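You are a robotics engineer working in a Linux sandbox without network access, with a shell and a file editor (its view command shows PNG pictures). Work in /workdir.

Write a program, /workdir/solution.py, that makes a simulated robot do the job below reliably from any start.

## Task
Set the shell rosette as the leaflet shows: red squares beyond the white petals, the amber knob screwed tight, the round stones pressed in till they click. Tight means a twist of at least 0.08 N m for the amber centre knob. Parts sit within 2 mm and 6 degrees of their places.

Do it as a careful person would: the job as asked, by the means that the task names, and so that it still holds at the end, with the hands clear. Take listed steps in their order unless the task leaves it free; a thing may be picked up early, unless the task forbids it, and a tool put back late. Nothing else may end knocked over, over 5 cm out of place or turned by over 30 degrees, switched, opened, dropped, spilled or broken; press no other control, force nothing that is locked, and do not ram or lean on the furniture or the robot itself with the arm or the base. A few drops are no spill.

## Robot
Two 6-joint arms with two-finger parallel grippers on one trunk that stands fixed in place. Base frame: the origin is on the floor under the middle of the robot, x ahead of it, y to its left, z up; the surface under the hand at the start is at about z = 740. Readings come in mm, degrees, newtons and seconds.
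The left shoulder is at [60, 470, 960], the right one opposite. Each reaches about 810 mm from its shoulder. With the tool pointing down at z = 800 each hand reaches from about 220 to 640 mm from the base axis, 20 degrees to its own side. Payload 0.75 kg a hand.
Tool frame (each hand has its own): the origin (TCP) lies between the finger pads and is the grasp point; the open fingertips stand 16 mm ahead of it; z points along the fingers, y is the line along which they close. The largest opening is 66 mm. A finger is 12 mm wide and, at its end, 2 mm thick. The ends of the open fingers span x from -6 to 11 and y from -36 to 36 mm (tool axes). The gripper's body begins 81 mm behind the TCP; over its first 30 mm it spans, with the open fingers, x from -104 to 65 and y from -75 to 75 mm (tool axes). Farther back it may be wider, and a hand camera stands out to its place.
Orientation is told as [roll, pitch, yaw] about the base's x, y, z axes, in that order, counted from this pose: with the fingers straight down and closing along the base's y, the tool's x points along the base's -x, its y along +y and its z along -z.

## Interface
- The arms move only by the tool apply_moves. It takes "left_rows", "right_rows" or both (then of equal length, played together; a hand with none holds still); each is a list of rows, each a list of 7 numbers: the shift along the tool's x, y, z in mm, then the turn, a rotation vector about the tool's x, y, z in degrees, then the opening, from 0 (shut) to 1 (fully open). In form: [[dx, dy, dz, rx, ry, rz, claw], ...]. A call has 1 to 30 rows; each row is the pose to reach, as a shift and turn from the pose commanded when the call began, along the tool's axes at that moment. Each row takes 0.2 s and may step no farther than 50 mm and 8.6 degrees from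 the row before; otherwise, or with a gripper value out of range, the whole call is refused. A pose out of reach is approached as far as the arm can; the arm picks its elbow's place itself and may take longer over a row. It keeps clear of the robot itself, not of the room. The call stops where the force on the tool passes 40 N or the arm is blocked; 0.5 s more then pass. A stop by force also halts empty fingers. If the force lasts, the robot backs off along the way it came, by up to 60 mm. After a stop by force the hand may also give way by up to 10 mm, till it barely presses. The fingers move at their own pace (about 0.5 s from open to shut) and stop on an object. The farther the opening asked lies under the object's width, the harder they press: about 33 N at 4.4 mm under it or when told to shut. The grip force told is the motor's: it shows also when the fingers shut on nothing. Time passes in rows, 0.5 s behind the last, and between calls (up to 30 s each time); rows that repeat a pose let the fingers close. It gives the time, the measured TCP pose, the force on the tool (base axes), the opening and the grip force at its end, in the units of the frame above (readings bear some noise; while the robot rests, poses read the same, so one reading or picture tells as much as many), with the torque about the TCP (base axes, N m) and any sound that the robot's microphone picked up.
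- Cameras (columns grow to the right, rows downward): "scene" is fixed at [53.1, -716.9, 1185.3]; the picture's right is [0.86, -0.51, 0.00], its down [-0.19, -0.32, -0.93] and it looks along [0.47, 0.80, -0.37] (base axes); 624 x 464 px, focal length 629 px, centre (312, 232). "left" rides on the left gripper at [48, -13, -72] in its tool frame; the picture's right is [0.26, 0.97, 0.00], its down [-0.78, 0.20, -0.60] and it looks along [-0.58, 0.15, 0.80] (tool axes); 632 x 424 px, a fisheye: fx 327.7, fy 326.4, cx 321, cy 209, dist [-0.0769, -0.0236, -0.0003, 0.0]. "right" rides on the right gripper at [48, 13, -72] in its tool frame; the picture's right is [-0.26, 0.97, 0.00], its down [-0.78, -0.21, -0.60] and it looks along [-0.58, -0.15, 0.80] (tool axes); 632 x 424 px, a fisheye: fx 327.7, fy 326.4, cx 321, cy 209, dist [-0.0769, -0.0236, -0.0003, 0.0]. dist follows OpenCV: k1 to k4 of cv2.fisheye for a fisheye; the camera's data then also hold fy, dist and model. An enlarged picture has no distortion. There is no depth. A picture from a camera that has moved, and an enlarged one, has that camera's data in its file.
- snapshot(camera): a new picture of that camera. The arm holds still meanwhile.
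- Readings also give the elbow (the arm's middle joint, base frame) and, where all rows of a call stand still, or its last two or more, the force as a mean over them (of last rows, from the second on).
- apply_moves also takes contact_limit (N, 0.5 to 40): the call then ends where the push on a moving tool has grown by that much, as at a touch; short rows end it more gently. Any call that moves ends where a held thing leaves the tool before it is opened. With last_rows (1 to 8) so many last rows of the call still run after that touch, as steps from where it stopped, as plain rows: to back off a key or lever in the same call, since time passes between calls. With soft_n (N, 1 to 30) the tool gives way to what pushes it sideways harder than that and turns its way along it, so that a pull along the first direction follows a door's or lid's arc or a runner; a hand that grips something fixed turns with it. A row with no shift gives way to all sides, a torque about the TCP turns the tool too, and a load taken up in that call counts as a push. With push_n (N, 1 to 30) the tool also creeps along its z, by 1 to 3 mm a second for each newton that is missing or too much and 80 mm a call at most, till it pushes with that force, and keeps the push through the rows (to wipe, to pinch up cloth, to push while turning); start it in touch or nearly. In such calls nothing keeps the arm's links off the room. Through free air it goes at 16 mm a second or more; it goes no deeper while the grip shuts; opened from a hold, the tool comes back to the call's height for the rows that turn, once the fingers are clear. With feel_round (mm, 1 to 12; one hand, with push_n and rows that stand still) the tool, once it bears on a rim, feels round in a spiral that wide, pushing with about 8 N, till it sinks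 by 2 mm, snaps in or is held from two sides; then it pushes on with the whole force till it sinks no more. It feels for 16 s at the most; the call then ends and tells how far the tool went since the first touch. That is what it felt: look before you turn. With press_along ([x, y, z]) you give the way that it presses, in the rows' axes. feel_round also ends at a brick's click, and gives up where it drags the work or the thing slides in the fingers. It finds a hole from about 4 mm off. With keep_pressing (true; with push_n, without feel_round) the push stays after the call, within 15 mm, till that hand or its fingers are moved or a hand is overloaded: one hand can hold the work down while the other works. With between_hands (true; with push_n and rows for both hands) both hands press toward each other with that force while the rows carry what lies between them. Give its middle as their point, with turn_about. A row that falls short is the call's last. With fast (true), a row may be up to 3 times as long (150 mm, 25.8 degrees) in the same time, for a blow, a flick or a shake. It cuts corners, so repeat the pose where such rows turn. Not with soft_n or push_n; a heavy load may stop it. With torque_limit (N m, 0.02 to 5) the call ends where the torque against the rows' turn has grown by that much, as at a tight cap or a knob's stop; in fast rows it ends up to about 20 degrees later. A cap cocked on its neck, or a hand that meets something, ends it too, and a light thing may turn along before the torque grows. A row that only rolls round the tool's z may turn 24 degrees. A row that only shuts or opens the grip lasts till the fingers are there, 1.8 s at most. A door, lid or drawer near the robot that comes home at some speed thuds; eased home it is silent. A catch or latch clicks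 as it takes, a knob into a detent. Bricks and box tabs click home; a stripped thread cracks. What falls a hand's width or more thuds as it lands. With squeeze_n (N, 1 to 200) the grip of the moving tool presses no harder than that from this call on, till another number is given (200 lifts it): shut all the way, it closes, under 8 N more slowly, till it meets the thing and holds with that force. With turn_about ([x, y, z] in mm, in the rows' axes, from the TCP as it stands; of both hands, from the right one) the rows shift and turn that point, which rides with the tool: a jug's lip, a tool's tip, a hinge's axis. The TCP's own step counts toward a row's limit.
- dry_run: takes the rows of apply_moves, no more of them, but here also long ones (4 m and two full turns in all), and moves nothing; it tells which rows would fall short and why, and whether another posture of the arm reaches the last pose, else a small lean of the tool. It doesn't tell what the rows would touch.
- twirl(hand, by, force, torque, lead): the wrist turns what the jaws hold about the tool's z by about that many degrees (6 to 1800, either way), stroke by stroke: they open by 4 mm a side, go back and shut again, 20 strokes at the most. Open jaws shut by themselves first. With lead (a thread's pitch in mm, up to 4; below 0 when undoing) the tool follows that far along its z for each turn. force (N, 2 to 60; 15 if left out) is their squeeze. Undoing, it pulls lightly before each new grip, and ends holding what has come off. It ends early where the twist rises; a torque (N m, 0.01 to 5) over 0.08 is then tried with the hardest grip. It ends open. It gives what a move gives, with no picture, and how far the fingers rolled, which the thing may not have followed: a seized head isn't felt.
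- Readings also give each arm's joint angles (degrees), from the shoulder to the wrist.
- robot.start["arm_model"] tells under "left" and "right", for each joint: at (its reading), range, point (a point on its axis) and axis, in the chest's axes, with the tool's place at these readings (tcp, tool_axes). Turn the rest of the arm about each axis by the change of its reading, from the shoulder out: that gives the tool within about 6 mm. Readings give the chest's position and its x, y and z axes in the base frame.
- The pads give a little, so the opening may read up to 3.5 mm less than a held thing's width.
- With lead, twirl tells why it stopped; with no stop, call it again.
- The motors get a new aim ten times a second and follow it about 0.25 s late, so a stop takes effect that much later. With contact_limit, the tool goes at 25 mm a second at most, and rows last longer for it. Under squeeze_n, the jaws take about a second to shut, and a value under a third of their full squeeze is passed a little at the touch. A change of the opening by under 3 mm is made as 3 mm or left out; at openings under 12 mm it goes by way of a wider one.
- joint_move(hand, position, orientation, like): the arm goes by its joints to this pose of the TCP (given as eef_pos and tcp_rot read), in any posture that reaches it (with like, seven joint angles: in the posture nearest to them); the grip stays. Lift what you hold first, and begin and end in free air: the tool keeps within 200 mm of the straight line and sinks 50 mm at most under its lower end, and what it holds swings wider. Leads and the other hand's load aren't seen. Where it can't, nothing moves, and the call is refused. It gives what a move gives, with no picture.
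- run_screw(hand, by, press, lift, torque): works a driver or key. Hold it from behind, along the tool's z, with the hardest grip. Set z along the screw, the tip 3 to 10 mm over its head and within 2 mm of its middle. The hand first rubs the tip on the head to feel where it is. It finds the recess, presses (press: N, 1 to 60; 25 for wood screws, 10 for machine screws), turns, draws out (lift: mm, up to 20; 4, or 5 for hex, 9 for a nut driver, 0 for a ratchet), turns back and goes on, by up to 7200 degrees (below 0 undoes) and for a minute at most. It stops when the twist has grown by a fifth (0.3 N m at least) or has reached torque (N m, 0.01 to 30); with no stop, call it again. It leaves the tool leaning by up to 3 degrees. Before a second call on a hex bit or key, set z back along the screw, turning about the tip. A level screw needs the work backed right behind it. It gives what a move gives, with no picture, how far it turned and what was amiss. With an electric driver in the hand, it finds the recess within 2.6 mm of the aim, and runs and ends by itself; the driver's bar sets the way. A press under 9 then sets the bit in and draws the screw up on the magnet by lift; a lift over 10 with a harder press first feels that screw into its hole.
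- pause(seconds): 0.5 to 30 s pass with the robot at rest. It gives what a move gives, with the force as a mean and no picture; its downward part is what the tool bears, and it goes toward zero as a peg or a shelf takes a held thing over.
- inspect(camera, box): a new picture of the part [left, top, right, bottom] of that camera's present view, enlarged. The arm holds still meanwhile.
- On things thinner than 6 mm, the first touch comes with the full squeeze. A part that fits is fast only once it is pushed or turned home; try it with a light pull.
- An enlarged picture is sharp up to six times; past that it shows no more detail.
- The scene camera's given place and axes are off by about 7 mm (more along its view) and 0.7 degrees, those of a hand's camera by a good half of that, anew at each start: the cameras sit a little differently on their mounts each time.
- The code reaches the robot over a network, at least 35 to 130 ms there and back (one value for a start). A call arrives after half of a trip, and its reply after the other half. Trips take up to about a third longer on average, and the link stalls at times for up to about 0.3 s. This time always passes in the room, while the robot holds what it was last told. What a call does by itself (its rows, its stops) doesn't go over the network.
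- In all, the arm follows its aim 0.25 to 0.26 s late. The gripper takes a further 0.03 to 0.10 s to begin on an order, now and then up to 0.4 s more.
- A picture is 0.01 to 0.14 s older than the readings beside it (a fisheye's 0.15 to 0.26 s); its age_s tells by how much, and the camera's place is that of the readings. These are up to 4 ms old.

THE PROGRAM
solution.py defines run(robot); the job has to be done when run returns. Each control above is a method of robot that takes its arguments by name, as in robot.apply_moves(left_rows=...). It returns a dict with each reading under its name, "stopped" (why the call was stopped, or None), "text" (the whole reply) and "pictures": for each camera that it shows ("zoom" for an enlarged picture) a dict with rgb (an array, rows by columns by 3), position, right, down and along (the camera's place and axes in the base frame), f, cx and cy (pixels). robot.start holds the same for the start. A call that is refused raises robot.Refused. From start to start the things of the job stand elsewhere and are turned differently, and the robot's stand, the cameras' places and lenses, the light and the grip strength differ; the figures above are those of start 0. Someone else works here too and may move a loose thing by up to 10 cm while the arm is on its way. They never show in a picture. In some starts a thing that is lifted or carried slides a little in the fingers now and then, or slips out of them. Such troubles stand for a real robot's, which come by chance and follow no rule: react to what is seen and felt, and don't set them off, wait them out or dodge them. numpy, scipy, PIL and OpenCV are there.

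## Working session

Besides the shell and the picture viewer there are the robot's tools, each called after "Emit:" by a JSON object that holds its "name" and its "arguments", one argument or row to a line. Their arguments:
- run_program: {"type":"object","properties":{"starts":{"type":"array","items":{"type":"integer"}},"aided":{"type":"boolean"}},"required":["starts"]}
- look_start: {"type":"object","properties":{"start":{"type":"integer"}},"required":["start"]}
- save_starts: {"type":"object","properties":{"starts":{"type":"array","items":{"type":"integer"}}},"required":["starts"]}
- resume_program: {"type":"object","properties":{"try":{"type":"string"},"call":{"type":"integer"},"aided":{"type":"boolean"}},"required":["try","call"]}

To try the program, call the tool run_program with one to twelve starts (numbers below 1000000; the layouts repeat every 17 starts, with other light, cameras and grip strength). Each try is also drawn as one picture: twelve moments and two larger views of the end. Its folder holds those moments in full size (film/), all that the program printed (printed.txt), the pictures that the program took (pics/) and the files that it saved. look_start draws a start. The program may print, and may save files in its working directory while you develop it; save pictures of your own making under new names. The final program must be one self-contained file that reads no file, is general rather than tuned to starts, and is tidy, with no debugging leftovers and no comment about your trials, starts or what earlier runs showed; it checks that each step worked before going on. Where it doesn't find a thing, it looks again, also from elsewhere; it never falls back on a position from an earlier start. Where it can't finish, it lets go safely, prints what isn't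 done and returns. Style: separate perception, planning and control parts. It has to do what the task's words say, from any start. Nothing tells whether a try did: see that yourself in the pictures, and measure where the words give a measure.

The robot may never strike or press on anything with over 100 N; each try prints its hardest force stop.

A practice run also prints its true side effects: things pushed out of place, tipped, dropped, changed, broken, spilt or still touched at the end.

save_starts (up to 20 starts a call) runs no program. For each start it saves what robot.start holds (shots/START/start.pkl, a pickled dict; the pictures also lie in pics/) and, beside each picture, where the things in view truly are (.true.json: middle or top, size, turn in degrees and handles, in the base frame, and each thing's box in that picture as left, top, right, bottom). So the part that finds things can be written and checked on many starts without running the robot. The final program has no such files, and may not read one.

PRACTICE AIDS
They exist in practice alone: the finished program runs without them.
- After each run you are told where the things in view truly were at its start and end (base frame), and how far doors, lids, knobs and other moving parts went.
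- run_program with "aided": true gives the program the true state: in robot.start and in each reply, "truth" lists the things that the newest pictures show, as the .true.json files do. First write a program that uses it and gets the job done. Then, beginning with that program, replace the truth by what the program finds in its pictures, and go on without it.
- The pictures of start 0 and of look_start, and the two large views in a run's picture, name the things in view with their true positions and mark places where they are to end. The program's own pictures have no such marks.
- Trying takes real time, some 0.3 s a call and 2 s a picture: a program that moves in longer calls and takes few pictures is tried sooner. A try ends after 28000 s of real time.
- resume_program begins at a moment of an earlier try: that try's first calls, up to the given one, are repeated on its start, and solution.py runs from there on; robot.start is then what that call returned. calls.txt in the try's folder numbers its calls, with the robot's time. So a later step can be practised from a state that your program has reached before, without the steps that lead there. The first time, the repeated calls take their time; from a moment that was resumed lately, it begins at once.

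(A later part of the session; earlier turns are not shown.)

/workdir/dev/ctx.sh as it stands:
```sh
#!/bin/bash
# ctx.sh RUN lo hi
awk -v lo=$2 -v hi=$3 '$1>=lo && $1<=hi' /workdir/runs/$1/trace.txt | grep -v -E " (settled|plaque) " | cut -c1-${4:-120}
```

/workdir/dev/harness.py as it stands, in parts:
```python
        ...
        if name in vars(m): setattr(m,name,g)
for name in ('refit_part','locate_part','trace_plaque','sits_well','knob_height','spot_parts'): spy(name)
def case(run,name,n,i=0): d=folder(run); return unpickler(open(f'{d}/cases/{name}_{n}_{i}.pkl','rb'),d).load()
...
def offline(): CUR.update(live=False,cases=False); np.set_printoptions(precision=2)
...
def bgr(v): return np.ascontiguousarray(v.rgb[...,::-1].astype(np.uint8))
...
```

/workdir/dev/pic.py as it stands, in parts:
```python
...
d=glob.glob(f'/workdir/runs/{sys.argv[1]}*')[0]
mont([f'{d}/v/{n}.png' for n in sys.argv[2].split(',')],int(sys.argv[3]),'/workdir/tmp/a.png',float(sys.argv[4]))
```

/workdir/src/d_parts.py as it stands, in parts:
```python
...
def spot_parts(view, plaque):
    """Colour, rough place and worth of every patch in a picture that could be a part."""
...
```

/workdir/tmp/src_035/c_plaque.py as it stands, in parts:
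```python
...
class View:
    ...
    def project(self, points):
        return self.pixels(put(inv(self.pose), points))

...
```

Emit:
{"name": "run_program", "arguments": {
  "starts": [43,50,51,55,56,57,58,59,60,61,62,63],
  "aided": true
}}

```text
start 43: the program ran to its end; ended at 1758 s after 883 calls; force stops 0; side effects: none; picture: runs/038_start43/film.png
truly, at the start (base frame, mm): round plaque middle [487.0, 22.0, 764.0], turned -89.0 degrees; white shell petal middle [414.0, 357.0, 747.0], turned 15.0 degrees; red square stone middle [507.0, -184.0, 757.0], turned 124.0 degrees; pink shell petal middle [395.0, 200.0, 757.0], turned -9.0 degrees; blue square stone middle [365.0, -114.0, 757.0], turned 50.0 degrees; white shell petal middle [357.0, 260.0, 757.0], turned 31.0 degrees; red square stone middle [387.0, -167.0, 757.0], turned 172.0 degrees; pink shell petal middle [545.0, 202.0, 757.0], turned -1.0 degrees; blue square stone middle [567.0, -124.0, 757.0], turned 35.0 degrees; white shell petal middle [578.0, 269.0, 757.0], turned 124.0 degrees; red square stone middle [571.0, -260.0, 757.0], turned 164.0 degrees; pink shell petal middle [468.0, 183.0, 757.0], turned 142.0 degrees; blue square stone middle [504.0, -137.0, 757.0], turned 127.0 degrees; teal round stone middle [287.0, 172.0, 757.0], turned 143.0 degrees; teal round stone middle [320.0, 98.0, 757.0], turned 83.0 degrees; teal round stone middle [277.0, 35.0, 752.0], turned 31.0 degrees
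truly, at the end (base frame, mm): round plaque middle [492.0, 24.0, 764.0], turned -95.0 degrees; white shell petal middle [535.0, 20.0, 777.0], turned -5.0 degrees; red square stone middle [457.0, 98.0, 777.0], turned 160.0 degrees; pink shell petal middle [450.0, 27.0, 777.0], turned 175.0 degrees; blue square stone middle [539.0, 91.0, 777.0], turned -170.0 degrees; white shell petal middle [474.0, 63.0, 777.0], turned 116.0 degrees; red square stone middle [446.0, -44.0, 777.0], turned 99.0 degrees; pink shell petal middle [511.0, -15.0, 777.0], turned -64.0 degrees; blue square stone middle [527.0, -50.0, 777.0], turned 70.0 degrees; white shell petal middle [468.0, -11.0, 777.0], turned -124.0 degrees; red square stone middle [574.0, 17.0, 777.0], turned -140.0 degrees; pink shell petal middle [516.0, 59.0, 777.0], turned 56.0 degrees; blue square stone middle [411.0, 30.0, 777.0], turned 130.0 degrees; teal round stone middle [424.0, -9.0, 777.0], turned 136.0 degrees; teal round stone middle [430.0, 67.0, 777.0], turned 61.0 degrees; teal round stone middle [486.0, -52.0, 777.0], turned -165.0 degrees
The rosette is set.
real 906

start 50: the program ran to its end; ended at 1797 s after 921 calls; force stops 0; side effects: none; picture: runs/038_start50/film.png
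truly, at the start (base frame, mm): round plaque middle [531.0, -8.0, 764.0], turned -90.0 degrees; white shell petal middle [517.0, 247.0, 757.0], turned 5.0 degrees; red square stone middle [562.0, -346.0, 747.0], turned 4.0 degrees; pink shell petal middle [442.0, 172.0, 757.0], turned -10.0 degrees; blue square stone middle [474.0, -221.0, 757.0], turned -115.0 degrees; white shell petal middle [438.0, 274.0, 757.0], turned 113.0 degrees; red square stone middle [413.0, -275.0, 757.0], turned 159.0 degrees; pink shell petal middle [632.0, 146.0, 757.0], turned -4.0 degrees; blue square stone middle [587.0, -168.0, 757.0], turned 120.0 degrees; white shell petal middle [583.0, 191.0, 757.0], turned -149.0 degrees; red square stone middle [587.0, -279.0, 757.0], turned -115.0 degrees; pink shell petal middle [517.0, 172.0, 757.0], turned 175.0 degrees; blue square stone middle [502.0, -179.0, 757.0], turned -87.0 degrees; teal round stone middle [372.0, 163.0, 757.0], turned -90.0 degrees; teal round stone middle [391.0, 114.0, 757.0], turned -19.0 degrees; teal round stone middle [386.0, 58.0, 757.0], turned -28.0 degrees
truly, at the end (base frame, mm): round plaque middle [526.0, -1.0, 764.0], turned -95.0 degrees; white shell petal middle [569.0, -5.0, 777.0], turned -4.0 degrees; red square stone middle [608.0, -8.0, 777.0], turned 40.0 degrees; pink shell petal middle [550.0, 34.0, 777.0], turned 55.0 degrees; blue square stone middle [561.0, -75.0, 777.0], turned -110.0 degrees; white shell petal middle [502.0, -37.0, 777.0], turned -125.0 degrees; red square stone middle [479.0, -68.0, 777.0], turned 100.0 degrees; pink shell petal middle [544.0, -40.0, 777.0], turned -65.0 degrees; blue square stone middle [573.0, 66.0, 777.0], turned 100.0 degrees; white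 shell petal middle [508.0, 38.0, 777.0], turned 115.0 degrees; red square stone middle [491.0, 73.0, 777.0], turned -20.0 degrees; pink shell petal middle [483.0, 3.0, 777.0], turned 175.0 degrees; blue square stone middle [444.0, 5.0, 777.0], turned -50.0 degrees; teal round stone middle [464.0, 42.0, 778.0], turned -85.0 degrees; teal round stone middle [532.0, 74.0, 777.0], turned -40.0 degrees; teal round stone middle [589.0, -45.0, 777.0], turned -104.0 degrees
The rosette is set.
real 896

start 51: the program ran to its end; ended at 1631 s after 842 calls; force stops 0; side effects: none; picture: runs/038_start51/film.png
truly, at the start (base frame, mm): round plaque middle [480.0, 35.0, 764.0], turned -91.0 degrees; white shell petal middle [447.0, 304.0, 757.0], turned 28.0 degrees; red square stone middle [499.0, -203.0, 757.0], turned 156.0 degrees; pink shell petal middle [375.0, 183.0, 757.0], turned 178.0 degrees; blue square stone middle [390.0, -97.0, 757.0], turned -70.0 degrees; white shell petal middle [358.0, 278.0, 757.0], turned -176.0 degrees; red square stone middle [383.0, -266.0, 757.0], turned -121.0 degrees; pink shell petal middle [551.0, 190.0, 757.0], turned -59.0 degrees; blue square stone middle [553.0, -134.0, 757.0], turned -77.0 degrees; white shell petal middle [581.0, 249.0, 757.0], turned 47.0 degrees; red square stone middle [516.0, -313.0, 747.0], turned -7.0 degrees; pink shell petal middle [435.0, 211.0, 757.0], turned -24.0 degrees; blue square stone middle [462.0, -116.0, 757.0], turned 70.0 degrees; teal round stone middle [324.0, 237.0, 757.0], turned -94.0 degrees; teal round stone middle [321.0, 150.0, 757.0], turned -91.0 degrees; teal round stone middle [289.0, 108.0, 757.0], turned 10.0 degrees
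truly, at the end (base frame, mm): round plaque middle [480.0, 34.0, 764.0], turned -89.0 degrees; white shell petal middle [523.0, 35.0, 777.0], turned 1.0 degrees; red square stone middle [440.0, -38.0, 777.0], turned 106.0 degrees; pink shell petal middle [437.0, 33.0, 777.0], turned -179.0 degrees; blue square stone middle [519.0, 106.0, 777.0], turned 106.0 degrees; white shell petal middle [460.0, -4.0, 777.0], turned -119.0 degrees; red square stone middle [437.0, 104.0, 777.0], turned -14.0 degrees; pink shell petal middle [502.0, -3.0, 777.0], turned -58.0 degrees; blue square stone middle [522.0, -37.0, 777.0], turned -14.0 degrees; white shell petal middle [458.0, 71.0, 777.0], turned 121.0 degrees; red square stone middle [562.0, 35.0, 777.0], turned 46.0 degrees; pink shell petal middle [501.0, 71.0, 777.0], turned 60.0 degrees; blue square stone middle [398.0, 32.0, 777.0], turned 136.0 degrees; teal round stone middle [415.0, -5.0, 777.0], turned -117.0 degrees; teal round stone middle [413.0, 71.0, 777.0], turned -91.0 degrees; teal round stone middle [479.0, 110.0, 777.0], turned 30.0 degrees
The rosette is set.
real 831

start 55: the program ran to its end; ended at 1722 s after 843 calls; force stops 0; side effects: none; picture: runs/038_start55/film.png
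truly, at the start (base frame, mm): round plaque middle [483.0, 21.0, 764.0], turned -17.0 degrees; white shell petal middle [467.0, 342.0, 757.0], turned 103.0 degrees; red square stone middle [421.0, -241.0, 757.0], turned -74.0 degrees; pink shell petal middle [403.0, 218.0, 757.0], turned -12.0 degrees; blue square stone middle [368.0, -164.0, 757.0], turned 39.0 degrees; white shell petal middle [406.0, 293.0, 757.0], turned 8.0 degrees; red square stone middle [348.0, -202.0, 757.0], turned 118.0 degrees; pink shell petal middle [575.0, 249.0, 757.0], turned 94.0 degrees; blue square stone middle [489.0, -159.0, 757.0], turned 177.0 degrees; white shell petal middle [555.0, 317.0, 757.0], turned -132.0 degrees; red square stone middle [559.0, -258.0, 757.0], turned -31.0 degrees; pink shell petal middle [471.0, 196.0, 757.0], turned 176.0 degrees; blue square stone middle [427.0, -153.0, 757.0], turned 55.0 degrees; teal round stone middle [330.0, 245.0, 757.0], turned -6.0 degrees; teal round stone middle [304.0, 170.0, 757.0], turned -119.0 degrees; teal round stone middle [314.0, 113.0, 757.0], turned -51.0 degrees
truly, at the end (base frame, mm): round plaque middle [486.0, 22.0, 764.0], turned -25.0 degrees; white shell petal middle [467.0, -17.0, 777.0], turned -116.0 degrees; red square stone middle [439.0, 89.0, 777.0], turned -10.0 degrees; pink shell petal middle [504.0, 60.0, 777.0], turned 64.0 degrees; blue square stone middle [532.0, -46.0, 777.0], turned 80.0 degrees; white shell petal middle [461.0, 57.0, 777.0], turned 125.0 degrees; red square stone middle [450.0, -52.0, 777.0], turned 110.0 degrees; pink shell petal middle [510.0, -13.0, 777.0], turned -56.0 degrees; blue square stone middle [404.0, 15.0, 777.0], turned -130.0 degrees; white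 shell petal middle [528.0, 25.0, 777.0], turned 5.0 degrees; red square stone middle [567.0, 28.0, 777.0], turned -40.0 degrees; pink shell petal middle [443.0, 18.0, 777.0], turned -174.0 degrees; blue square stone middle [520.0, 96.0, 777.0], turned -70.0 degrees; teal round stone middle [492.0, -54.0, 777.0], turned -168.0 degrees; teal round stone middle [554.0, -11.0, 777.0], turned 121.0 degrees; teal round stone middle [480.0, 97.0, 777.0], turned -58.0 degrees
Setback: the teal round stone doesn't lie as it was seen.
Setback: the teal round stone isn't where it was seen.
The rosette is set.
real 875

start 56: the program ran to its end; ended at 1647 s after 847 calls; force stops 0; side effects: none; picture: runs/038_start56/film.png
truly, at the start (base frame, mm): round plaque middle [480.0, 127.0, 764.0], turned -90.0 degrees; white shell petal middle [455.0, 376.0, 757.0], turned 55.0 degrees; red square stone middle [519.0, -145.0, 757.0], turned 8.0 degrees; pink shell petal middle [359.0, 319.0, 757.0], turned -100.0 degrees; blue square stone middle [440.0, -74.0, 757.0], turned 56.0 degrees; white shell petal middle [360.0, 390.0, 757.0], turned 144.0 degrees; red square stone middle [399.0, -170.0, 757.0], turned -31.0 degrees; pink shell petal middle [552.0, 335.0, 757.0], turned -144.0 degrees; blue square stone middle [556.0, -65.0, 757.0], turned -150.0 degrees; white shell petal middle [613.0, 355.0, 747.0], turned 88.0 degrees; red square stone middle [555.0, -175.0, 757.0], turned 123.0 degrees; pink shell petal middle [465.0, 307.0, 757.0], turned 175.0 degrees; blue square stone middle [460.0, -26.0, 757.0], turned -28.0 degrees; teal round stone middle [265.0, 299.0, 747.0], turned 27.0 degrees; teal round stone middle [267.0, 217.0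, 747.0], turned 124.0 degrees; teal round stone middle [269.0, 171.0, 752.0], turned 177.0 degrees
truly, at the end (base frame, mm): round plaque middle [485.0, 133.0, 764.0], turned -94.0 degrees; white shell petal middle [461.0, 98.0, 777.0], turned -124.0 degrees; red square stone middle [449.0, 207.0, 777.0], turned 71.0 degrees; pink shell petal middle [509.0, 169.0, 777.0], turned 56.0 degrees; blue square stone middle [403.0, 139.0, 777.0], turned 41.0 degrees; white shell petal middle [467.0, 172.0, 777.0], turned 116.0 degrees; red square stone middle [439.0, 66.0, 777.0], turned -79.0 degrees; pink shell petal middle [504.0, 95.0, 777.0], turned -64.0 degrees; blue square stone middle [520.0, 59.0, 777.0], turned -109.0 degrees; white shell petal middle [528.0, 130.0, 777.0], turned -4.0 degrees; red square stone middle [567.0, 127.0, 777.0], turned 131.0 degrees; pink shell petal middle [443.0, 137.0, 777.0], turned 176.0 degrees; blue square stone middle [531.0, 201.0, 777.0], turned 11.0 degrees; teal round stone middle [480.0, 58.0, 777.0], turned -131.0 degrees; teal round stone middle [422.0, 176.0, 777.0], turned 74.0 degrees; teal round stone middle [417.0, 100.0, 777.0], turned 26.0 degrees
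The rosette is set.
real 831

start 57: the program ran to its end; ended at 1778 s after 910 calls; force stops 0; side effects: none; picture: runs/038_start57/film.png
truly, at the start (base frame, mm): round plaque middle [480.0, 127.0, 764.0], turned -90.0 degrees; white shell petal middle [465.0, 382.0, 757.0], turned 5.0 degrees; red square stone middle [494.0, -122.0, 757.0], turned -157.0 degrees; pink shell petal middle [390.0, 307.0, 757.0], turned -10.0 degrees; blue square stone middle [390.0, -53.0, 757.0], turned -105.0 degrees; white shell petal middle [386.0, 413.0, 757.0], turned 152.0 degrees; red square stone middle [439.0, -197.0, 747.0], turned -4.0 degrees; pink shell petal middle [576.0, 311.0, 757.0], turned -104.0 degrees; blue square stone middle [513.0, -75.0, 757.0], turned -36.0 degrees; white shell petal middle [586.0, 364.0, 757.0], turned -3.0 degrees; red square stone middle [521.0, -169.0, 757.0], turned -44.0 degrees; pink shell petal middle [465.0, 307.0, 757.0], turned 175.0 degrees; blue square stone middle [467.0, -74.0, 757.0], turned 53.0 degrees; teal round stone middle [336.0, 296.0, 757.0], turned 73.0 degrees; teal round stone middle [282.0, 256.0, 757.0], turned -113.0 degrees; teal round stone middle [263.0, 166.0, 750.0], turned -90.0 degrees
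truly, at the end (base frame, mm): round plaque middle [482.0, 128.0, 764.0], turned -93.0 degrees; white shell petal middle [459.0, 93.0, 777.0], turned -123.0 degrees; red square stone middle [438.0, 59.0, 777.0], turned -168.0 degrees; pink shell petal middle [505.0, 164.0, 777.0], turned 58.0 degrees; blue square stone middle [519.0, 55.0, 777.0], turned -108.0 degrees; white shell petal middle [463.0, 166.0, 777.0], turned 117.0 degrees; red square stone middle [444.0, 201.0, 777.0], turned -18.0 degrees; pink shell petal middle [502.0, 91.0, 777.0], turned -62.0 degrees; blue square stone middle [400.0, 132.0, 777.0], turned -48.0 degrees; white shell petal middle [525.0, 126.0, 777.0], turned -3.0 degrees; red square stone middle [564.0, 124.0, 777.0], turned -48.0 degrees; pink shell petal middle [440.0, 131.0, 777.0], turned 177.0 degrees; blue square stone middle [526.0, 197.0, 777.0], turned -78.0 degrees; teal round stone middle [419.0, 169.0, 777.0], turned 59.0 degrees; teal round stone middle [415.0, 94.0, 777.0], turned -114.0 degrees; teal round stone middle [479.0, 52.0, 777.0], turned 159.0 degrees
Setback: the teal round stone doesn't lie as it was seen.
Setback: the teal round stone isn't where it was seen.
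The rosette is set.
real 920

start 58: the program ran to its end; ended at 1777 s after 935 calls; force stops 0; side effects: none; picture: runs/038_start58/film.png
truly, at the start (base frame, mm): round plaque middle [537.0, 50.0, 764.0], turned -87.0 degrees; white shell petal middle [488.0, 292.0, 757.0], turned 67.0 degrees; red square stone middle [488.0, -203.0, 757.0], turned -33.0 degrees; pink shell petal middle [421.0, 183.0, 757.0], turned -121.0 degrees; blue square stone middle [426.0, -157.0, 757.0], turned -58.0 degrees; white shell petal middle [429.0, 325.0, 757.0], turned 175.0 degrees; red square stone middle [453.0, -264.0, 757.0], turned 74.0 degrees; pink shell petal middle [633.0, 211.0, 757.0], turned -69.0 degrees; blue square stone middle [618.0, -172.0, 757.0], turned -59.0 degrees; white shell petal middle [618.0, 347.0, 757.0], turned -122.0 degrees; red square stone middle [617.0, -253.0, 757.0], turned 80.0 degrees; pink shell petal middle [512.0, 190.0, 757.0], turned 163.0 degrees; blue square stone middle [564.0, -171.0, 757.0], turned 20.0 degrees; teal round stone middle [369.0, 140.0, 757.0], turned -135.0 degrees; teal round stone middle [320.0, 112.0, 747.0], turned 93.0 degrees; teal round stone middle [374.0, 96.0, 757.0], turned -87.0 degrees
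truly, at the end (base frame, mm): round plaque middle [538.0, 47.0, 764.0], turned -94.0 degrees; white shell petal middle [519.0, 86.0, 777.0], turned 116.0 degrees; red square stone middle [493.0, -21.0, 777.0], turned -78.0 degrees; pink shell petal middle [561.0, 83.0, 777.0], turned 57.0 degrees; blue square stone middle [583.0, 115.0, 777.0], turned 101.0 degrees; white shell petal middle [514.0, 12.0, 777.0], turned -124.0 degrees; red square stone middle [501.0, 121.0, 777.0], turned 161.0 degrees; pink shell petal middle [557.0, 9.0, 777.0], turned -64.0 degrees; blue square stone middle [574.0, -26.0, 777.0], turned -18.0 degrees; white shell petal middle [581.0, 45.0, 777.0], turned -4.0 degrees; red square stone middle [620.0, 42.0, 777.0], turned 131.0 degrees; pink shell petal middle [495.0, 50.0, 777.0], turned 177.0 degrees; blue square stone middle [456.0, 52.0, 777.0], turned 42.0 degrees; teal round stone middle [475.0, 89.0, 777.0], turned -154.0 degrees; teal round stone middle [606.0, 81.0, 777.0], turned 50.0 degrees; teal round stone middle [470.0, 14.0, 777.0], turned -137.0 degrees
Setback: the teal round stone doesn't go home.
Setback: the blue square can't be set as it is held.
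The rosette is set.
real 926

start 59: the program ran to its end; ended at 1740 s after 902 calls; force stops 0; side effects: none; picture: runs/038_start59/film.png
truly, at the start (base frame, mm): round plaque middle [526.0, 67.0, 764.0], turned -85.0 degrees; white shell petal middle [482.0, 367.0, 757.0], turned -73.0 degrees; red square stone middle [567.0, -198.0, 757.0], turned 70.0 degrees; pink shell petal middle [420.0, 238.0, 757.0], turned -5.0 degrees; blue square stone middle [419.0, -157.0, 757.0], turned 109.0 degrees; white shell petal middle [363.0, 296.0, 757.0], turned -172.0 degrees; red square stone middle [478.0, -170.0, 757.0], turned 7.0 degrees; pink shell petal middle [641.0, 249.0, 751.0], turned 97.0 degrees; blue square stone middle [610.0, -86.0, 757.0], turned 149.0 degrees; white shell petal middle [543.0, 409.0, 747.0], turned 0.0 degrees; red square stone middle [610.0, -201.0, 757.0], turned 133.0 degrees; pink shell petal middle [491.0, 267.0, 757.0], turned 6.0 degrees; blue square stone middle [523.0, -114.0, 757.0], turned -86.0 degrees; teal round stone middle [331.0, 240.0, 757.0], turned 78.0 degrees; teal round stone middle [322.0, 192.0, 757.0], turned -2.0 degrees; teal round stone middle [362.0, 108.0, 757.0], turned -85.0 degrees
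truly, at the end (base frame, mm): round plaque middle [530.0, 72.0, 764.0], turned -87.0 degrees; white shell petal middle [511.0, 34.0, 777.0], turned -116.0 degrees; red square stone middle [484.0, 140.0, 777.0], turned 79.0 degrees; pink shell petal middle [554.0, 36.0, 777.0], turned -56.0 degrees; blue square stone middle [575.0, 4.0, 777.0], turned 78.0 degrees; white shell petal middle [506.0, 108.0, 777.0], turned 124.0 degrees; red square stone middle [493.0, -1.0, 777.0], turned 18.0 degrees; pink shell petal middle [487.0, 70.0, 777.0], turned -176.0 degrees; blue square stone middle [566.0, 145.0, 777.0], turned 109.0 degrees; white shell petal middle [572.0, 75.0, 777.0], turned 3.0 degrees; red square stone middle [611.0, 77.0, 777.0], turned 138.0 degrees; pink shell petal middle [549.0, 110.0, 777.0], turned 63.0 degrees; blue square stone middle [448.0, 67.0, 777.0], turned 139.0 degrees; teal round stone middle [466.0, 30.0, 777.0], turned 59.0 degrees; teal round stone middle [534.0, -4.0, 777.0], turned -24.0 degrees; teal round stone middle [462.0, 106.0, 777.0], turned -121.0 degrees
Setback: the white petal slipped from the fingers.
Setback: the teal round stone isn't where it was seen.
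The rosette is set.
real 892

start 60: the program ran to its end; ended at 1885 s after 943 calls; force stops 0; side effects: none; picture: runs/038_start60/film.png
truly, at the start (base frame, mm): round plaque middle [487.0, 22.0, 764.0], turned -89.0 degrees; white shell petal middle [414.0, 357.0, 747.0], turned 15.0 degrees; red square stone middle [507.0, -184.0, 757.0], turned 124.0 degrees; pink shell petal middle [395.0, 200.0, 757.0], turned -9.0 degrees; blue square stone middle [365.0, -114.0, 757.0], turned 50.0 degrees; white shell petal middle [357.0, 260.0, 757.0], turned 31.0 degrees; red square stone middle [387.0, -167.0, 757.0], turned 172.0 degrees; pink shell petal middle [545.0, 202.0, 757.0], turned -1.0 degrees; blue square stone middle [567.0, -124.0, 757.0], turned 35.0 degrees; white shell petal middle [578.0, 269.0, 757.0], turned 124.0 degrees; red square stone middle [571.0, -260.0, 757.0], turned 164.0 degrees; pink shell petal middle [468.0, 183.0, 757.0], turned 142.0 degrees; blue square stone middle [504.0, -137.0, 757.0], turned 127.0 degrees; teal round stone middle [287.0, 172.0, 757.0], turned 143.0 degrees; teal round stone middle [320.0, 98.0, 757.0], turned 83.0 degrees; teal round stone middle [277.0, 35.0, 752.0], turned 31.0 degrees
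truly, at the end (base frame, mm): round plaque middle [490.0, 23.0, 764.0], turned -102.0 degrees; white shell petal middle [532.0, 15.0, 777.0], turned -12.0 degrees; red square stone middle [570.0, 6.0, 777.0], turned 123.0 degrees; pink shell petal middle [518.0, 55.0, 777.0], turned 48.0 degrees; blue square stone middle [544.0, 84.0, 777.0], turned -87.0 degrees; white shell petal middle [477.0, 64.0, 777.0], turned 109.0 degrees; red square stone middle [435.0, -37.0, 777.0], turned -177.0 degrees; pink shell petal middle [503.0, -17.0, 777.0], turned -73.0 degrees; blue square stone middle [410.0, 40.0, 777.0], turned 33.0 degrees; white shell petal middle [461.0, -8.0, 777.0], turned -133.0 degrees; red square stone middle [464.0, 101.0, 777.0], turned -117.0 degrees; pink shell petal middle [448.0, 32.0, 777.0], turned 169.0 degrees; blue square stone middle [515.0, -55.0, 777.0], turned 153.0 degrees; teal round stone middle [418.0, 0.0, 777.0], turned 138.0 degrees; teal round stone middle [434.0, 74.0, 777.0], turned 48.0 degrees; teal round stone middle [546.0, -27.0, 777.0], turned 168.0 degrees
Setback: the pink petal doesn't lie as it was seen.
Setback: the fingers didn't close as they should.
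Setback: the teal round stone can't be set as it is held.
Setback: the blue square can't be set as it is held.
The rosette is set.
real 992

start 61: the program ran to its end; ended at 1654 s after 831 calls; force stops 0; side effects: none; picture: runs/038_start61/film.png
truly, at the start (base frame, mm): round plaque middle [480.0, 77.0, 764.0], turned -90.0 degrees; white shell petal middle [455.0, 327.0, 757.0], turned -37.0 degrees; red square stone middle [476.0, -230.0, 757.0], turned -25.0 degrees; pink shell petal middle [394.0, 236.0, 757.0], turned -80.0 degrees; blue square stone middle [358.0, -97.0, 757.0], turned -94.0 degrees; white shell petal middle [389.0, 371.0, 757.0], turned 155.0 degrees; red square stone middle [414.0, -192.0, 757.0], turned -58.0 degrees; pink shell petal middle [558.0, 293.0, 757.0], turned -171.0 degrees; blue square stone middle [572.0, -62.0, 757.0], turned 45.0 degrees; white shell petal middle [531.0, 369.0, 757.0], turned -70.0 degrees; red square stone middle [583.0, -159.0, 757.0], turned 142.0 degrees; pink shell petal middle [465.0, 257.0, 757.0], turned 175.0 degrees; blue square stone middle [438.0, -61.0, 757.0], turned -65.0 degrees; teal round stone middle [326.0, 280.0, 757.0], turned 99.0 degrees; teal round stone middle [266.0, 192.0, 747.0], turned -17.0 degrees; teal round stone middle [286.0, 123.0, 757.0], turned 176.0 degrees
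truly, at the end (base frame, mm): round plaque middle [482.0, 75.0, 764.0], turned -95.0 degrees; white shell petal middle [457.0, 40.0, 777.0], turned -125.0 degrees; red square stone middle [446.0, 149.0, 777.0], turned -20.0 degrees; pink shell petal middle [506.0, 110.0, 777.0], turned 56.0 degrees; blue square stone middle [400.0, 82.0, 777.0], turned -140.0 degrees; white shell petal middle [524.0, 72.0, 777.0], turned -5.0 degrees; red square stone middle [435.0, 8.0, 777.0], turned -80.0 degrees; pink shell petal middle [500.0, 36.0, 777.0], turned -65.0 degrees; blue square stone middle [528.0, 142.0, 777.0], turned 100.0 degrees; white shell petal middle [463.0, 114.0, 777.0], turned 116.0 degrees; red square stone middle [563.0, 68.0, 777.0], turned 130.0 degrees; pink shell petal middle [439.0, 79.0, 777.0], turned 175.0 degrees; blue square stone middle [516.0, 1.0, 777.0], turned -20.0 degrees; teal round stone middle [413.0, 43.0, 777.0], turned 86.0 degrees; teal round stone middle [475.0, 0.0, 777.0], turned 115.0 degrees; teal round stone middle [488.0, 151.0, 777.0], turned -177.0 degrees
Setback: the blue square doesn't lie as it was seen.
Setback: the blue square isn't where it was seen.
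The rosette is set.
real 828

start 62: the program ran to its end; ended at 1152 s after 503 calls; force stops 0; side effects: none; picture: runs/038_start62/film.png
truly, at the start (base frame, mm): round plaque middle [491.0, 80.0, 764.0], turned -6.0 degrees; white shell petal middle [424.0, 439.0, 755.0], turned 77.0 degrees; red square stone middle [438.0, -168.0, 757.0], turned 95.0 degrees; pink shell petal middle [381.0, 276.0, 757.0], turned -138.0 degrees; blue square stone middle [382.0, -57.0, 757.0], turned -106.0 degrees; white shell petal middle [382.0, 350.0, 757.0], turned 24.0 degrees; red square stone middle [368.0, -172.0, 757.0], turned 109.0 degrees; pink shell petal middle [512.0, 298.0, 757.0], turned -74.0 degrees; blue square stone middle [522.0, -61.0, 757.0], turned -78.0 degrees; white shell petal middle [483.0, 410.0, 757.0], turned 4.0 degrees; red square stone middle [556.0, -133.0, 757.0], turned -30.0 degrees; pink shell petal middle [461.0, 273.0, 757.0], turned -76.0 degrees; blue square stone middle [411.0, -103.0, 757.0], turned 58.0 degrees; teal round stone middle [321.0, 294.0, 757.0], turned -91.0 degrees; teal round stone middle [284.0, 240.0, 757.0], turned 73.0 degrees; teal round stone middle [318.0, 180.0, 757.0], turned -91.0 degrees
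truly, at the end (base frame, mm): round plaque middle [473.0, 93.0, 764.0], turned -6.0 degrees; white shell petal middle [423.0, 440.0, 754.0], turned 75.0 degrees; red square stone middle [437.0, -167.0, 757.0], turned 95.0 degrees; pink shell petal middle [380.0, 276.0, 757.0], turned -138.0 degrees; blue square stone middle [382.0, -57.0, 757.0], turned -106.0 degrees; white shell petal middle [438.0, 119.0, 777.0], turned 144.0 degrees; red square stone middle [367.0, -172.0, 757.0], turned 109.0 degrees; pink shell petal middle [512.0, 299.0, 757.0], turned -74.0 degrees; blue square stone middle [522.0, -61.0, 757.0], turned -78.0 degrees; white shell petal middle [469.0, 50.0, 777.0], turned -97.0 degrees; red square stone middle [555.0, -132.0, 757.0], turned -30.0 degrees; pink shell petal middle [460.0, 273.0, 757.0], turned -76.0 degrees; blue square stone middle [411.0, -103.0, 757.0], turned 58.0 degrees; teal round stone middle [321.0, 295.0, 757.0], turned -91.0 degrees; teal round stone middle [284.0, 241.0, 757.0], turned 73.0 degrees; teal round stone middle [318.0, 181.0, 757.0], turned -91.0 degrees
Setback: the white petal isn't where it was seen.
Setback: the arm was stopped on its way.
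Setback: the white petal doesn't lie as it was seen.
Setback: the white petal isn't where it was seen.
Setback: it isn't clear how the white petal lies.
Setback: it isn't clear how the white petal lies.
Setback: it isn't clear how the white petal lies.
Setback: it isn't clear how the white petal lies.
Setback: it isn't clear how the white petal lies.
Setback: it isn't clear how the white petal lies.
Setback: the white petal doesn't lie as it was seen.
Setback: it isn't clear how the white petal lies.
Setback: it isn't clear how the white petal lies.
enough
real 542

start 63: the program ran to its end; ended at 1798 s after 959 calls; force stops 0; side effects: none; picture: runs/038_start63/film.png
truly, at the start (base frame, mm): round plaque middle [580.0, -23.0, 764.0], turned -90.0 degrees; white shell petal middle [510.0, 286.0, 757.0], turned -62.0 degrees; red square stone middle [529.0, -249.0, 757.0], turned 49.0 degrees; pink shell petal middle [475.0, 159.0, 757.0], turned -135.0 degrees; blue square stone middle [490.0, -203.0, 757.0], turned -105.0 degrees; white shell petal middle [476.0, 225.0, 757.0], turned -20.0 degrees; red square stone middle [490.0, -268.0, 757.0], turned -98.0 degrees; pink shell petal middle [624.0, 170.0, 757.0], turned 82.0 degrees; blue square stone middle [660.0, -191.0, 757.0], turned 52.0 degrees; white shell petal middle [632.0, 284.0, 757.0], turned 64.0 degrees; red square stone middle [678.0, -275.0, 757.0], turned 155.0 degrees; pink shell petal middle [556.0, 209.0, 757.0], turned -49.0 degrees; blue square stone middle [587.0, -218.0, 757.0], turned -79.0 degrees; teal round stone middle [367.0, 189.0, 747.0], turned 174.0 degrees; teal round stone middle [390.0, 106.0, 757.0], turned 0.0 degrees; teal round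 stone middle [412.0, 52.0, 757.0], turned -64.0 degrees
truly, at the end (base frame, mm): round plaque middle [579.0, -21.0, 764.0], turned -98.0 degrees; white shell petal middle [563.0, 19.0, 777.0], turned 114.0 degrees; red square stone middle [529.0, -85.0, 777.0], turned 7.0 degrees; pink shell petal middle [595.0, -60.0, 777.0], turned -68.0 degrees; blue square stone middle [610.0, -97.0, 777.0], turned -113.0 degrees; white shell petal middle [553.0, -54.0, 777.0], turned -128.0 degrees; red square stone middle [547.0, 55.0, 777.0], turned -23.0 degrees; pink shell petal middle [537.0, -15.0, 777.0], turned 173.0 degrees; blue square stone middle [629.0, 44.0, 777.0], turned 7.0 degrees; white shell petal middle [621.0, -26.0, 777.0], turned -7.0 degrees; red square stone middle [660.0, -32.0, 777.0], turned -143.0 degrees; pink shell petal middle [605.0, 13.0, 777.0], turned 53.0 degrees; blue square stone middle [498.0, -11.0, 777.0], turned -53.0 degrees; teal round stone middle [519.0, 25.0, 777.0], turned 133.0 degrees; teal round stone middle [589.0, 55.0, 777.0], turned 29.0 degrees; teal round stone middle [649.0, 8.0, 777.0], turned -55.0 degrees
The rosette is set.
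real 940
```

```bash
cd /workdir; grep -n "stock" runs/038_start62/trace.txt | head -30 | cut -c1-80; bash dev/ctx.sh 038_start62 330 503 130 | head -120
```

```text
3:  88 stock teal [315.6 180.0 757.7]
4:  88 stock blue [382.0 -60.1 757.7]
5:  88 stock teal [299.8 -20.0 757.7]
6:  88 stock blue [409.5 -106.2 757.7]
7:  88 stock teal [314.5 63.3 757.7]
8:  88 stock pink [378.1 271.5 757.7]
9:  88 stock teal [291.8 127.2 757.7]
10:  88 stock red [437.9 -171.8 757.7]
11:  88 stock red [367.5 -176.6 757.7]
12:  88 stock teal [319.6 293.5 757.7]
13:  88 stock white [382.3 351.9 757.7]
14:  88 stock amber [328.8 -107.3 764.1]
15:  88 stock white [481.8 410.1 757.7]
16:  88 stock red [554.8 -137.6 757.7]
17:  88 stock pink [511.3 292.9 757.7]
18:  88 stock pink [459.2 267.1 757.7]
19:  88 stock teal [281.8 238.9 757.7]
20:  88 stock blue [521.3 -64.9 757.7]
21:  88 stock white [226.6 160.0 757.7]
154: 323 stock white [193.3 134.4 757.7]
178: 376 stock white [657.5 -8.2 757.7]
191: 410 stock white [658.0 -8.6 757.7]
204: 435 stock white [656.5 109.6 757.7]
219: 462 stock white [212.0 105.6 757.7]
 332 measure white 1 0.36 0.00 [177.9 75.3 784.2] [0.6 0.8 -0.2] 21.14
 332 plan left False tilt 30.00 30.00
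 336 SETBACK the arm was stopped on its way
 339 sync True [0.1 0.6 7.1 -0.1 -9.1 3.9]
 342 ==== white [180.5 93.9 751.1] 1 1
 344 measure: no patch
 346 measure white 1 0.46 0.01 [197.8 74.6 751.7] [0.1 -1.0 0.0] 0.02
 349 measure white 2 0.27 0.08 [178.7 55.2 750.8] [0.1 -1.0 0.0] 0.01
 351 measure white 1 0.31 0.08 [210.6 45.5 751.7] [0.3 -0.9 0.0] 0.01
 351 plan left False tilt 30.00 30.00
 354 pick refit [0.2 -0.0 0.3 -0.0 -0.0 1.4] 0.25
 354 SETBACK the white petal doesn't lie as it was seen
 359 ==== white [202.6 69.8 751.7] 2 1
 361 measure: no patch
 363 measure: no patch
 363 SETBACK the white petal isn't where it was seen
 376 stock white [657.5 -8.2 757.7]
 376 ==== white [657.5 -8.2 757.7] 0 1
 379 measure white 1 0.19 0.02 [644.8 8.7 740.3] [-0.0 -0.0 1.0] 0.00
 382 measure white 1 0.20 0.02 [682.1 -31.1 740.5] [0.0 0.0 1.0] 0.00
 385 measure white 1 0.19 0.03 [678.5 -25.8 750.4] [0.1 1.0 -0.0] 0.01
 385 SETBACK it isn't clear how the white petal lies
 390 ==== white [675.6 8.5 757.7] 1 1
 393 measure white 1 0.21 0.04 [663.8 -6.5 740.8] [0.0 -0.0 1.0] 0.01
 395 measure white 1 0.24 0.03 [657.4 -3.4 740.4] [-0.0 0.0 1.0] 0.00
 397 measure white 1 0.16 0.01 [661.8 5.9 739.8] [0.0 -0.0 1.0] 0.00
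 397 SETBACK it isn't clear how the white petal lies
 410 stock white [658.0 -8.6 757.7]
 410 ==== white [658.0 -8.6 757.7] 0 1
 413 measure white 1 0.13 0.01 [649.3 7.6 740.2] [-0.0 0.0 1.0] 0.00
 415 measure white 1 0.24 0.05 [674.8 -27.7 740.8] [0.0 0.0 1.0] 0.01
 417 measure white 1 0.18 0.02 [675.7 -22.3 740.3] [0.0 0.0 1.0] 0.00
 417 SETBACK it isn't clear how the white petal lies
 422 ==== white [673.2 11.4 757.7] 1 1
 425 measure white 1 0.24 0.04 [654.6 -0.1 741.2] [-0.0 0.0 1.0] 0.01
 427 measure white 1 0.17 0.03 [664.4 -23.3 750.3] [0.3 0.9 0.0] 0.01
 429 measure white 1 0.18 0.00 [663.9 18.8 751.3] [0.3 -0.9 0.0] 0.00
 429 SETBACK it isn't clear how the white petal lies
 435 stock white [656.5 109.6 757.7]
 435 ==== white [656.5 109.6 757.7] 0 1
 437 measure white 1 0.22 0.01 [676.9 127.6 751.2] [0.1 -1.0 0.0] 0.01
 440 measure white 1 0.23 0.01 [671.7 99.7 750.5] [0.3 0.9 0.0] 0.01
 442 measure white 1 0.20 0.02 [638.7 121.8 806.3] [0.1 -1.0 0.1] 8.70
 444 measure white 1 0.23 0.02 [677.4 81.7 740.5] [0.0 0.0 1.0] 0.00
 444 SETBACK it isn't clear how the white petal lies
 446 ==== white [664.9 122.7 757.7] 1 1
 449 measure white 1 0.20 0.02 [680.2 152.2 751.5] [0.1 -1.0 0.0] 0.01
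 452 measure white 1 0.24 0.03 [621.5 100.3 813.1] [0.3 0.9 0.4] 21.82
 454 measure white 1 0.21 0.00 [671.2 81.5 750.8] [0.3 0.9 0.0] 0.00
 456 measure white 1 0.25 0.03 [680.3 84.4 751.3] [0.1 -1.0 0.0] 0.00
 456 SETBACK it isn't clear how the white petal lies
 462 stock white [212.0 105.6 757.7]
 462 ==== white [212.0 105.6 757.7] 0 1
 464 measure white 1 0.17 0.01 [198.5 82.0 751.2] [0.3 -0.9 0.0] 0.00
 467 measure white 1 0.46 0.03 [188.3 81.1 751.3] [0.3 -0.9 0.0] 0.00
 469 measure: no patch
 471 measure white 1 0.28 0.00 [201.0 98.5 751.8] [0.3 -0.9 0.0] 0.01
 471 plan left False tilt 30.00 30.00
 473 pick refit [-0.1 -0.7 -0.1 0.0 0.0 0.4] 0.15
 473 SETBACK the white petal doesn't lie as it was seen
 478 ==== white [193.3 76.6 751.3] 1 1
 480 measure: no patch
 483 measure white 1 0.17 0.02 [189.5 59.2 750.6] [0.3 -0.9 0.0] 0.00
 486 measure white 1 0.40 0.24 [198.4 87.5 768.9] [-0.2 0.8 -0.6] 40.61
 488 measure white 2 0.20 0.02 [182.7 89.7 752.0] [0.3 -0.9 0.0] 0.02
 488 SETBACK it isn't clear how the white petal lies
 490 ==== white [178.2 70.2 751.3] 2 1
 492 measure white 1 0.13 0.00 [179.3 76.6 751.0] [0.3 0.9 -0.0] 0.00
 494 measure white 1 0.36 0.01 [192.1 82.7 751.2] [0.1 1.0 -0.0] 0.00
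 496 measure white 2 0.27 0.05 [213.7 95.3 750.3] [0.3 -0.9 0.0] 0.00
 499 measure white 1 0.36 0.05 [203.1 88.3 788.2] [0.9 -0.2 -0.3] 60.48
 499 SETBACK it isn't clear how the white petal lies
```

```bash
cd /workdir && cat dev/pic.py; ls runs/038_start62/cases | grep spot_parts | tr '\n' ' '; cat > dev/t32.py <<'E'
"""spot_parts overlays: RUN n_i ..."""
from harness import *
globals().update({k:v for k,v in M.items() if not k.startswith('__')})
offline(); run=sys.argv[1]; ims=[]
for spec in sys.argv[2:]:
    n,i=map(int,spec.split('_')); (v,plaque),_=case(run,'spot_parts',n,i); im=bgr(v)
    for c,p,w in spot_parts(v,plaque):
        q=v.project(p).round().astype(int); cv2.circle(im,tuple(q),9,(0,0,255) if c=='white' else (0,255,0),1)
        if c=='white': cv2.putText(im,f'{p[0]:.0f},{p[1]:.0f} {w:.1f}',tuple(q+[8,0]),0,0.4,(0,0,255),1)
    cv2.putText(im,f'{spec} v{v.n}',(5,15),0,0.5,(0,255,255),1); ims.append(cv2.resize(im,(480,480)))
while len(ims)%3: ims.append(0*ims[0])
cv2.imwrite('tmp/a.png',np.vstack([np.hstack(ims[i:i+3]) for i in range(0,len(ims),3)]))
E
python3 dev/t32.py 038_start62 88_0 88_1 88_2 88_3 88_4 88_5 88_6 88_7 88_8
```

```text
import sys,glob; sys.path.insert(0,'/workdir/dev')
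from mont import mont
# usage: pic.py run n1,n2,.. cols scale
d=glob.glob(f'/workdir/runs/{sys.argv[1]}*')[0]
mont([f'{d}/v/{n}.png' for n in sys.argv[2].split(',')],int(sys.argv[3]),'/workdir/tmp/a.png',float(sys.argv[4]))
spot_parts_265_0.pkl spot_parts_267_0.pkl spot_parts_323_0.pkl spot_parts_342_0.pkl spot_parts_359_0.pkl spot_parts_365_0.pkl spot_parts_367_0.pkl spot_parts_369_0.pkl spot_parts_371_0.pkl spot_parts_376_0.pkl spot_parts_390_0.pkl spot_parts_399_0.pkl spot_parts_401_0.pkl spot_parts_403_0.pkl spot_parts_405_0.pkl spot_parts_410_0.pkl spot_parts_422_0.pkl spot_parts_431_0.pkl spot_parts_433_0.pkl spot_parts_435_0.pkl spot_parts_446_0.pkl spot_parts_458_0.pkl spot_parts_460_0.pkl spot_parts_462_0.pkl spot_parts_478_0.pkl spot_parts_490_0.pkl spot_parts_501_0.pkl spot_parts_503_0.pkl spot_parts_88_0.pkl spot_parts_88_1.pkl spot_parts_88_2.pkl spot_parts_88_3.pkl spot_parts_88_4.pkl spot_parts_88_5.pkl Traceback (most recent call last):
  File "/workdir/dev/t32.py", line 6, in <module>
    n,i=map(int,spec.split('_')); (v,plaque),_=case(run,'spot_parts',n,i); im=bgr(v)
                                               ~~~~^^^^^^^^^^^^^^^^^^^^^^
  File "/workdir/dev/harness.py", line 57, in case
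    def case(run,name,n,i=0): d=folder(run); return unpickler(open(f'{d}/cases/{name}_{n}_{i}.pkl','rb'),d).load()
                                                              ~~~~^^^^^^^^^^^^^^^^^^^^^^^^^^^^^^^^^^^^^^
FileNotFoundError: [Errno 2] No such file or directory: '/workdir/runs/038_start62/cases/spot_parts_88_6.pkl'
```

View /workdir/tmp/a.png

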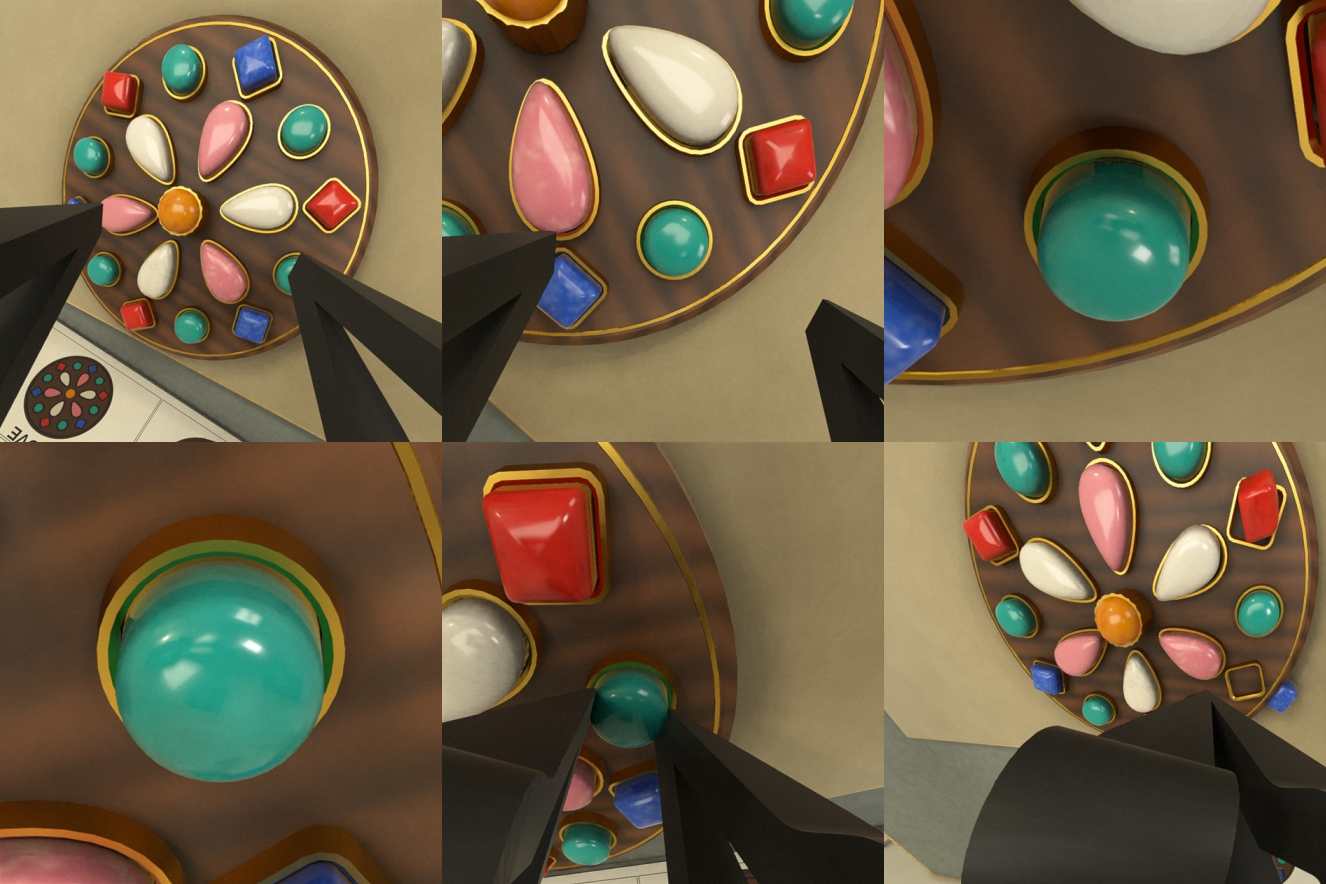

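```bash
cd /workdir && python3 dev/t32.py 038_start62 88_0 88_1 88_2 88_3 88_4 88_5 376_0 403_0 435_0
```

```text
(no output)
```

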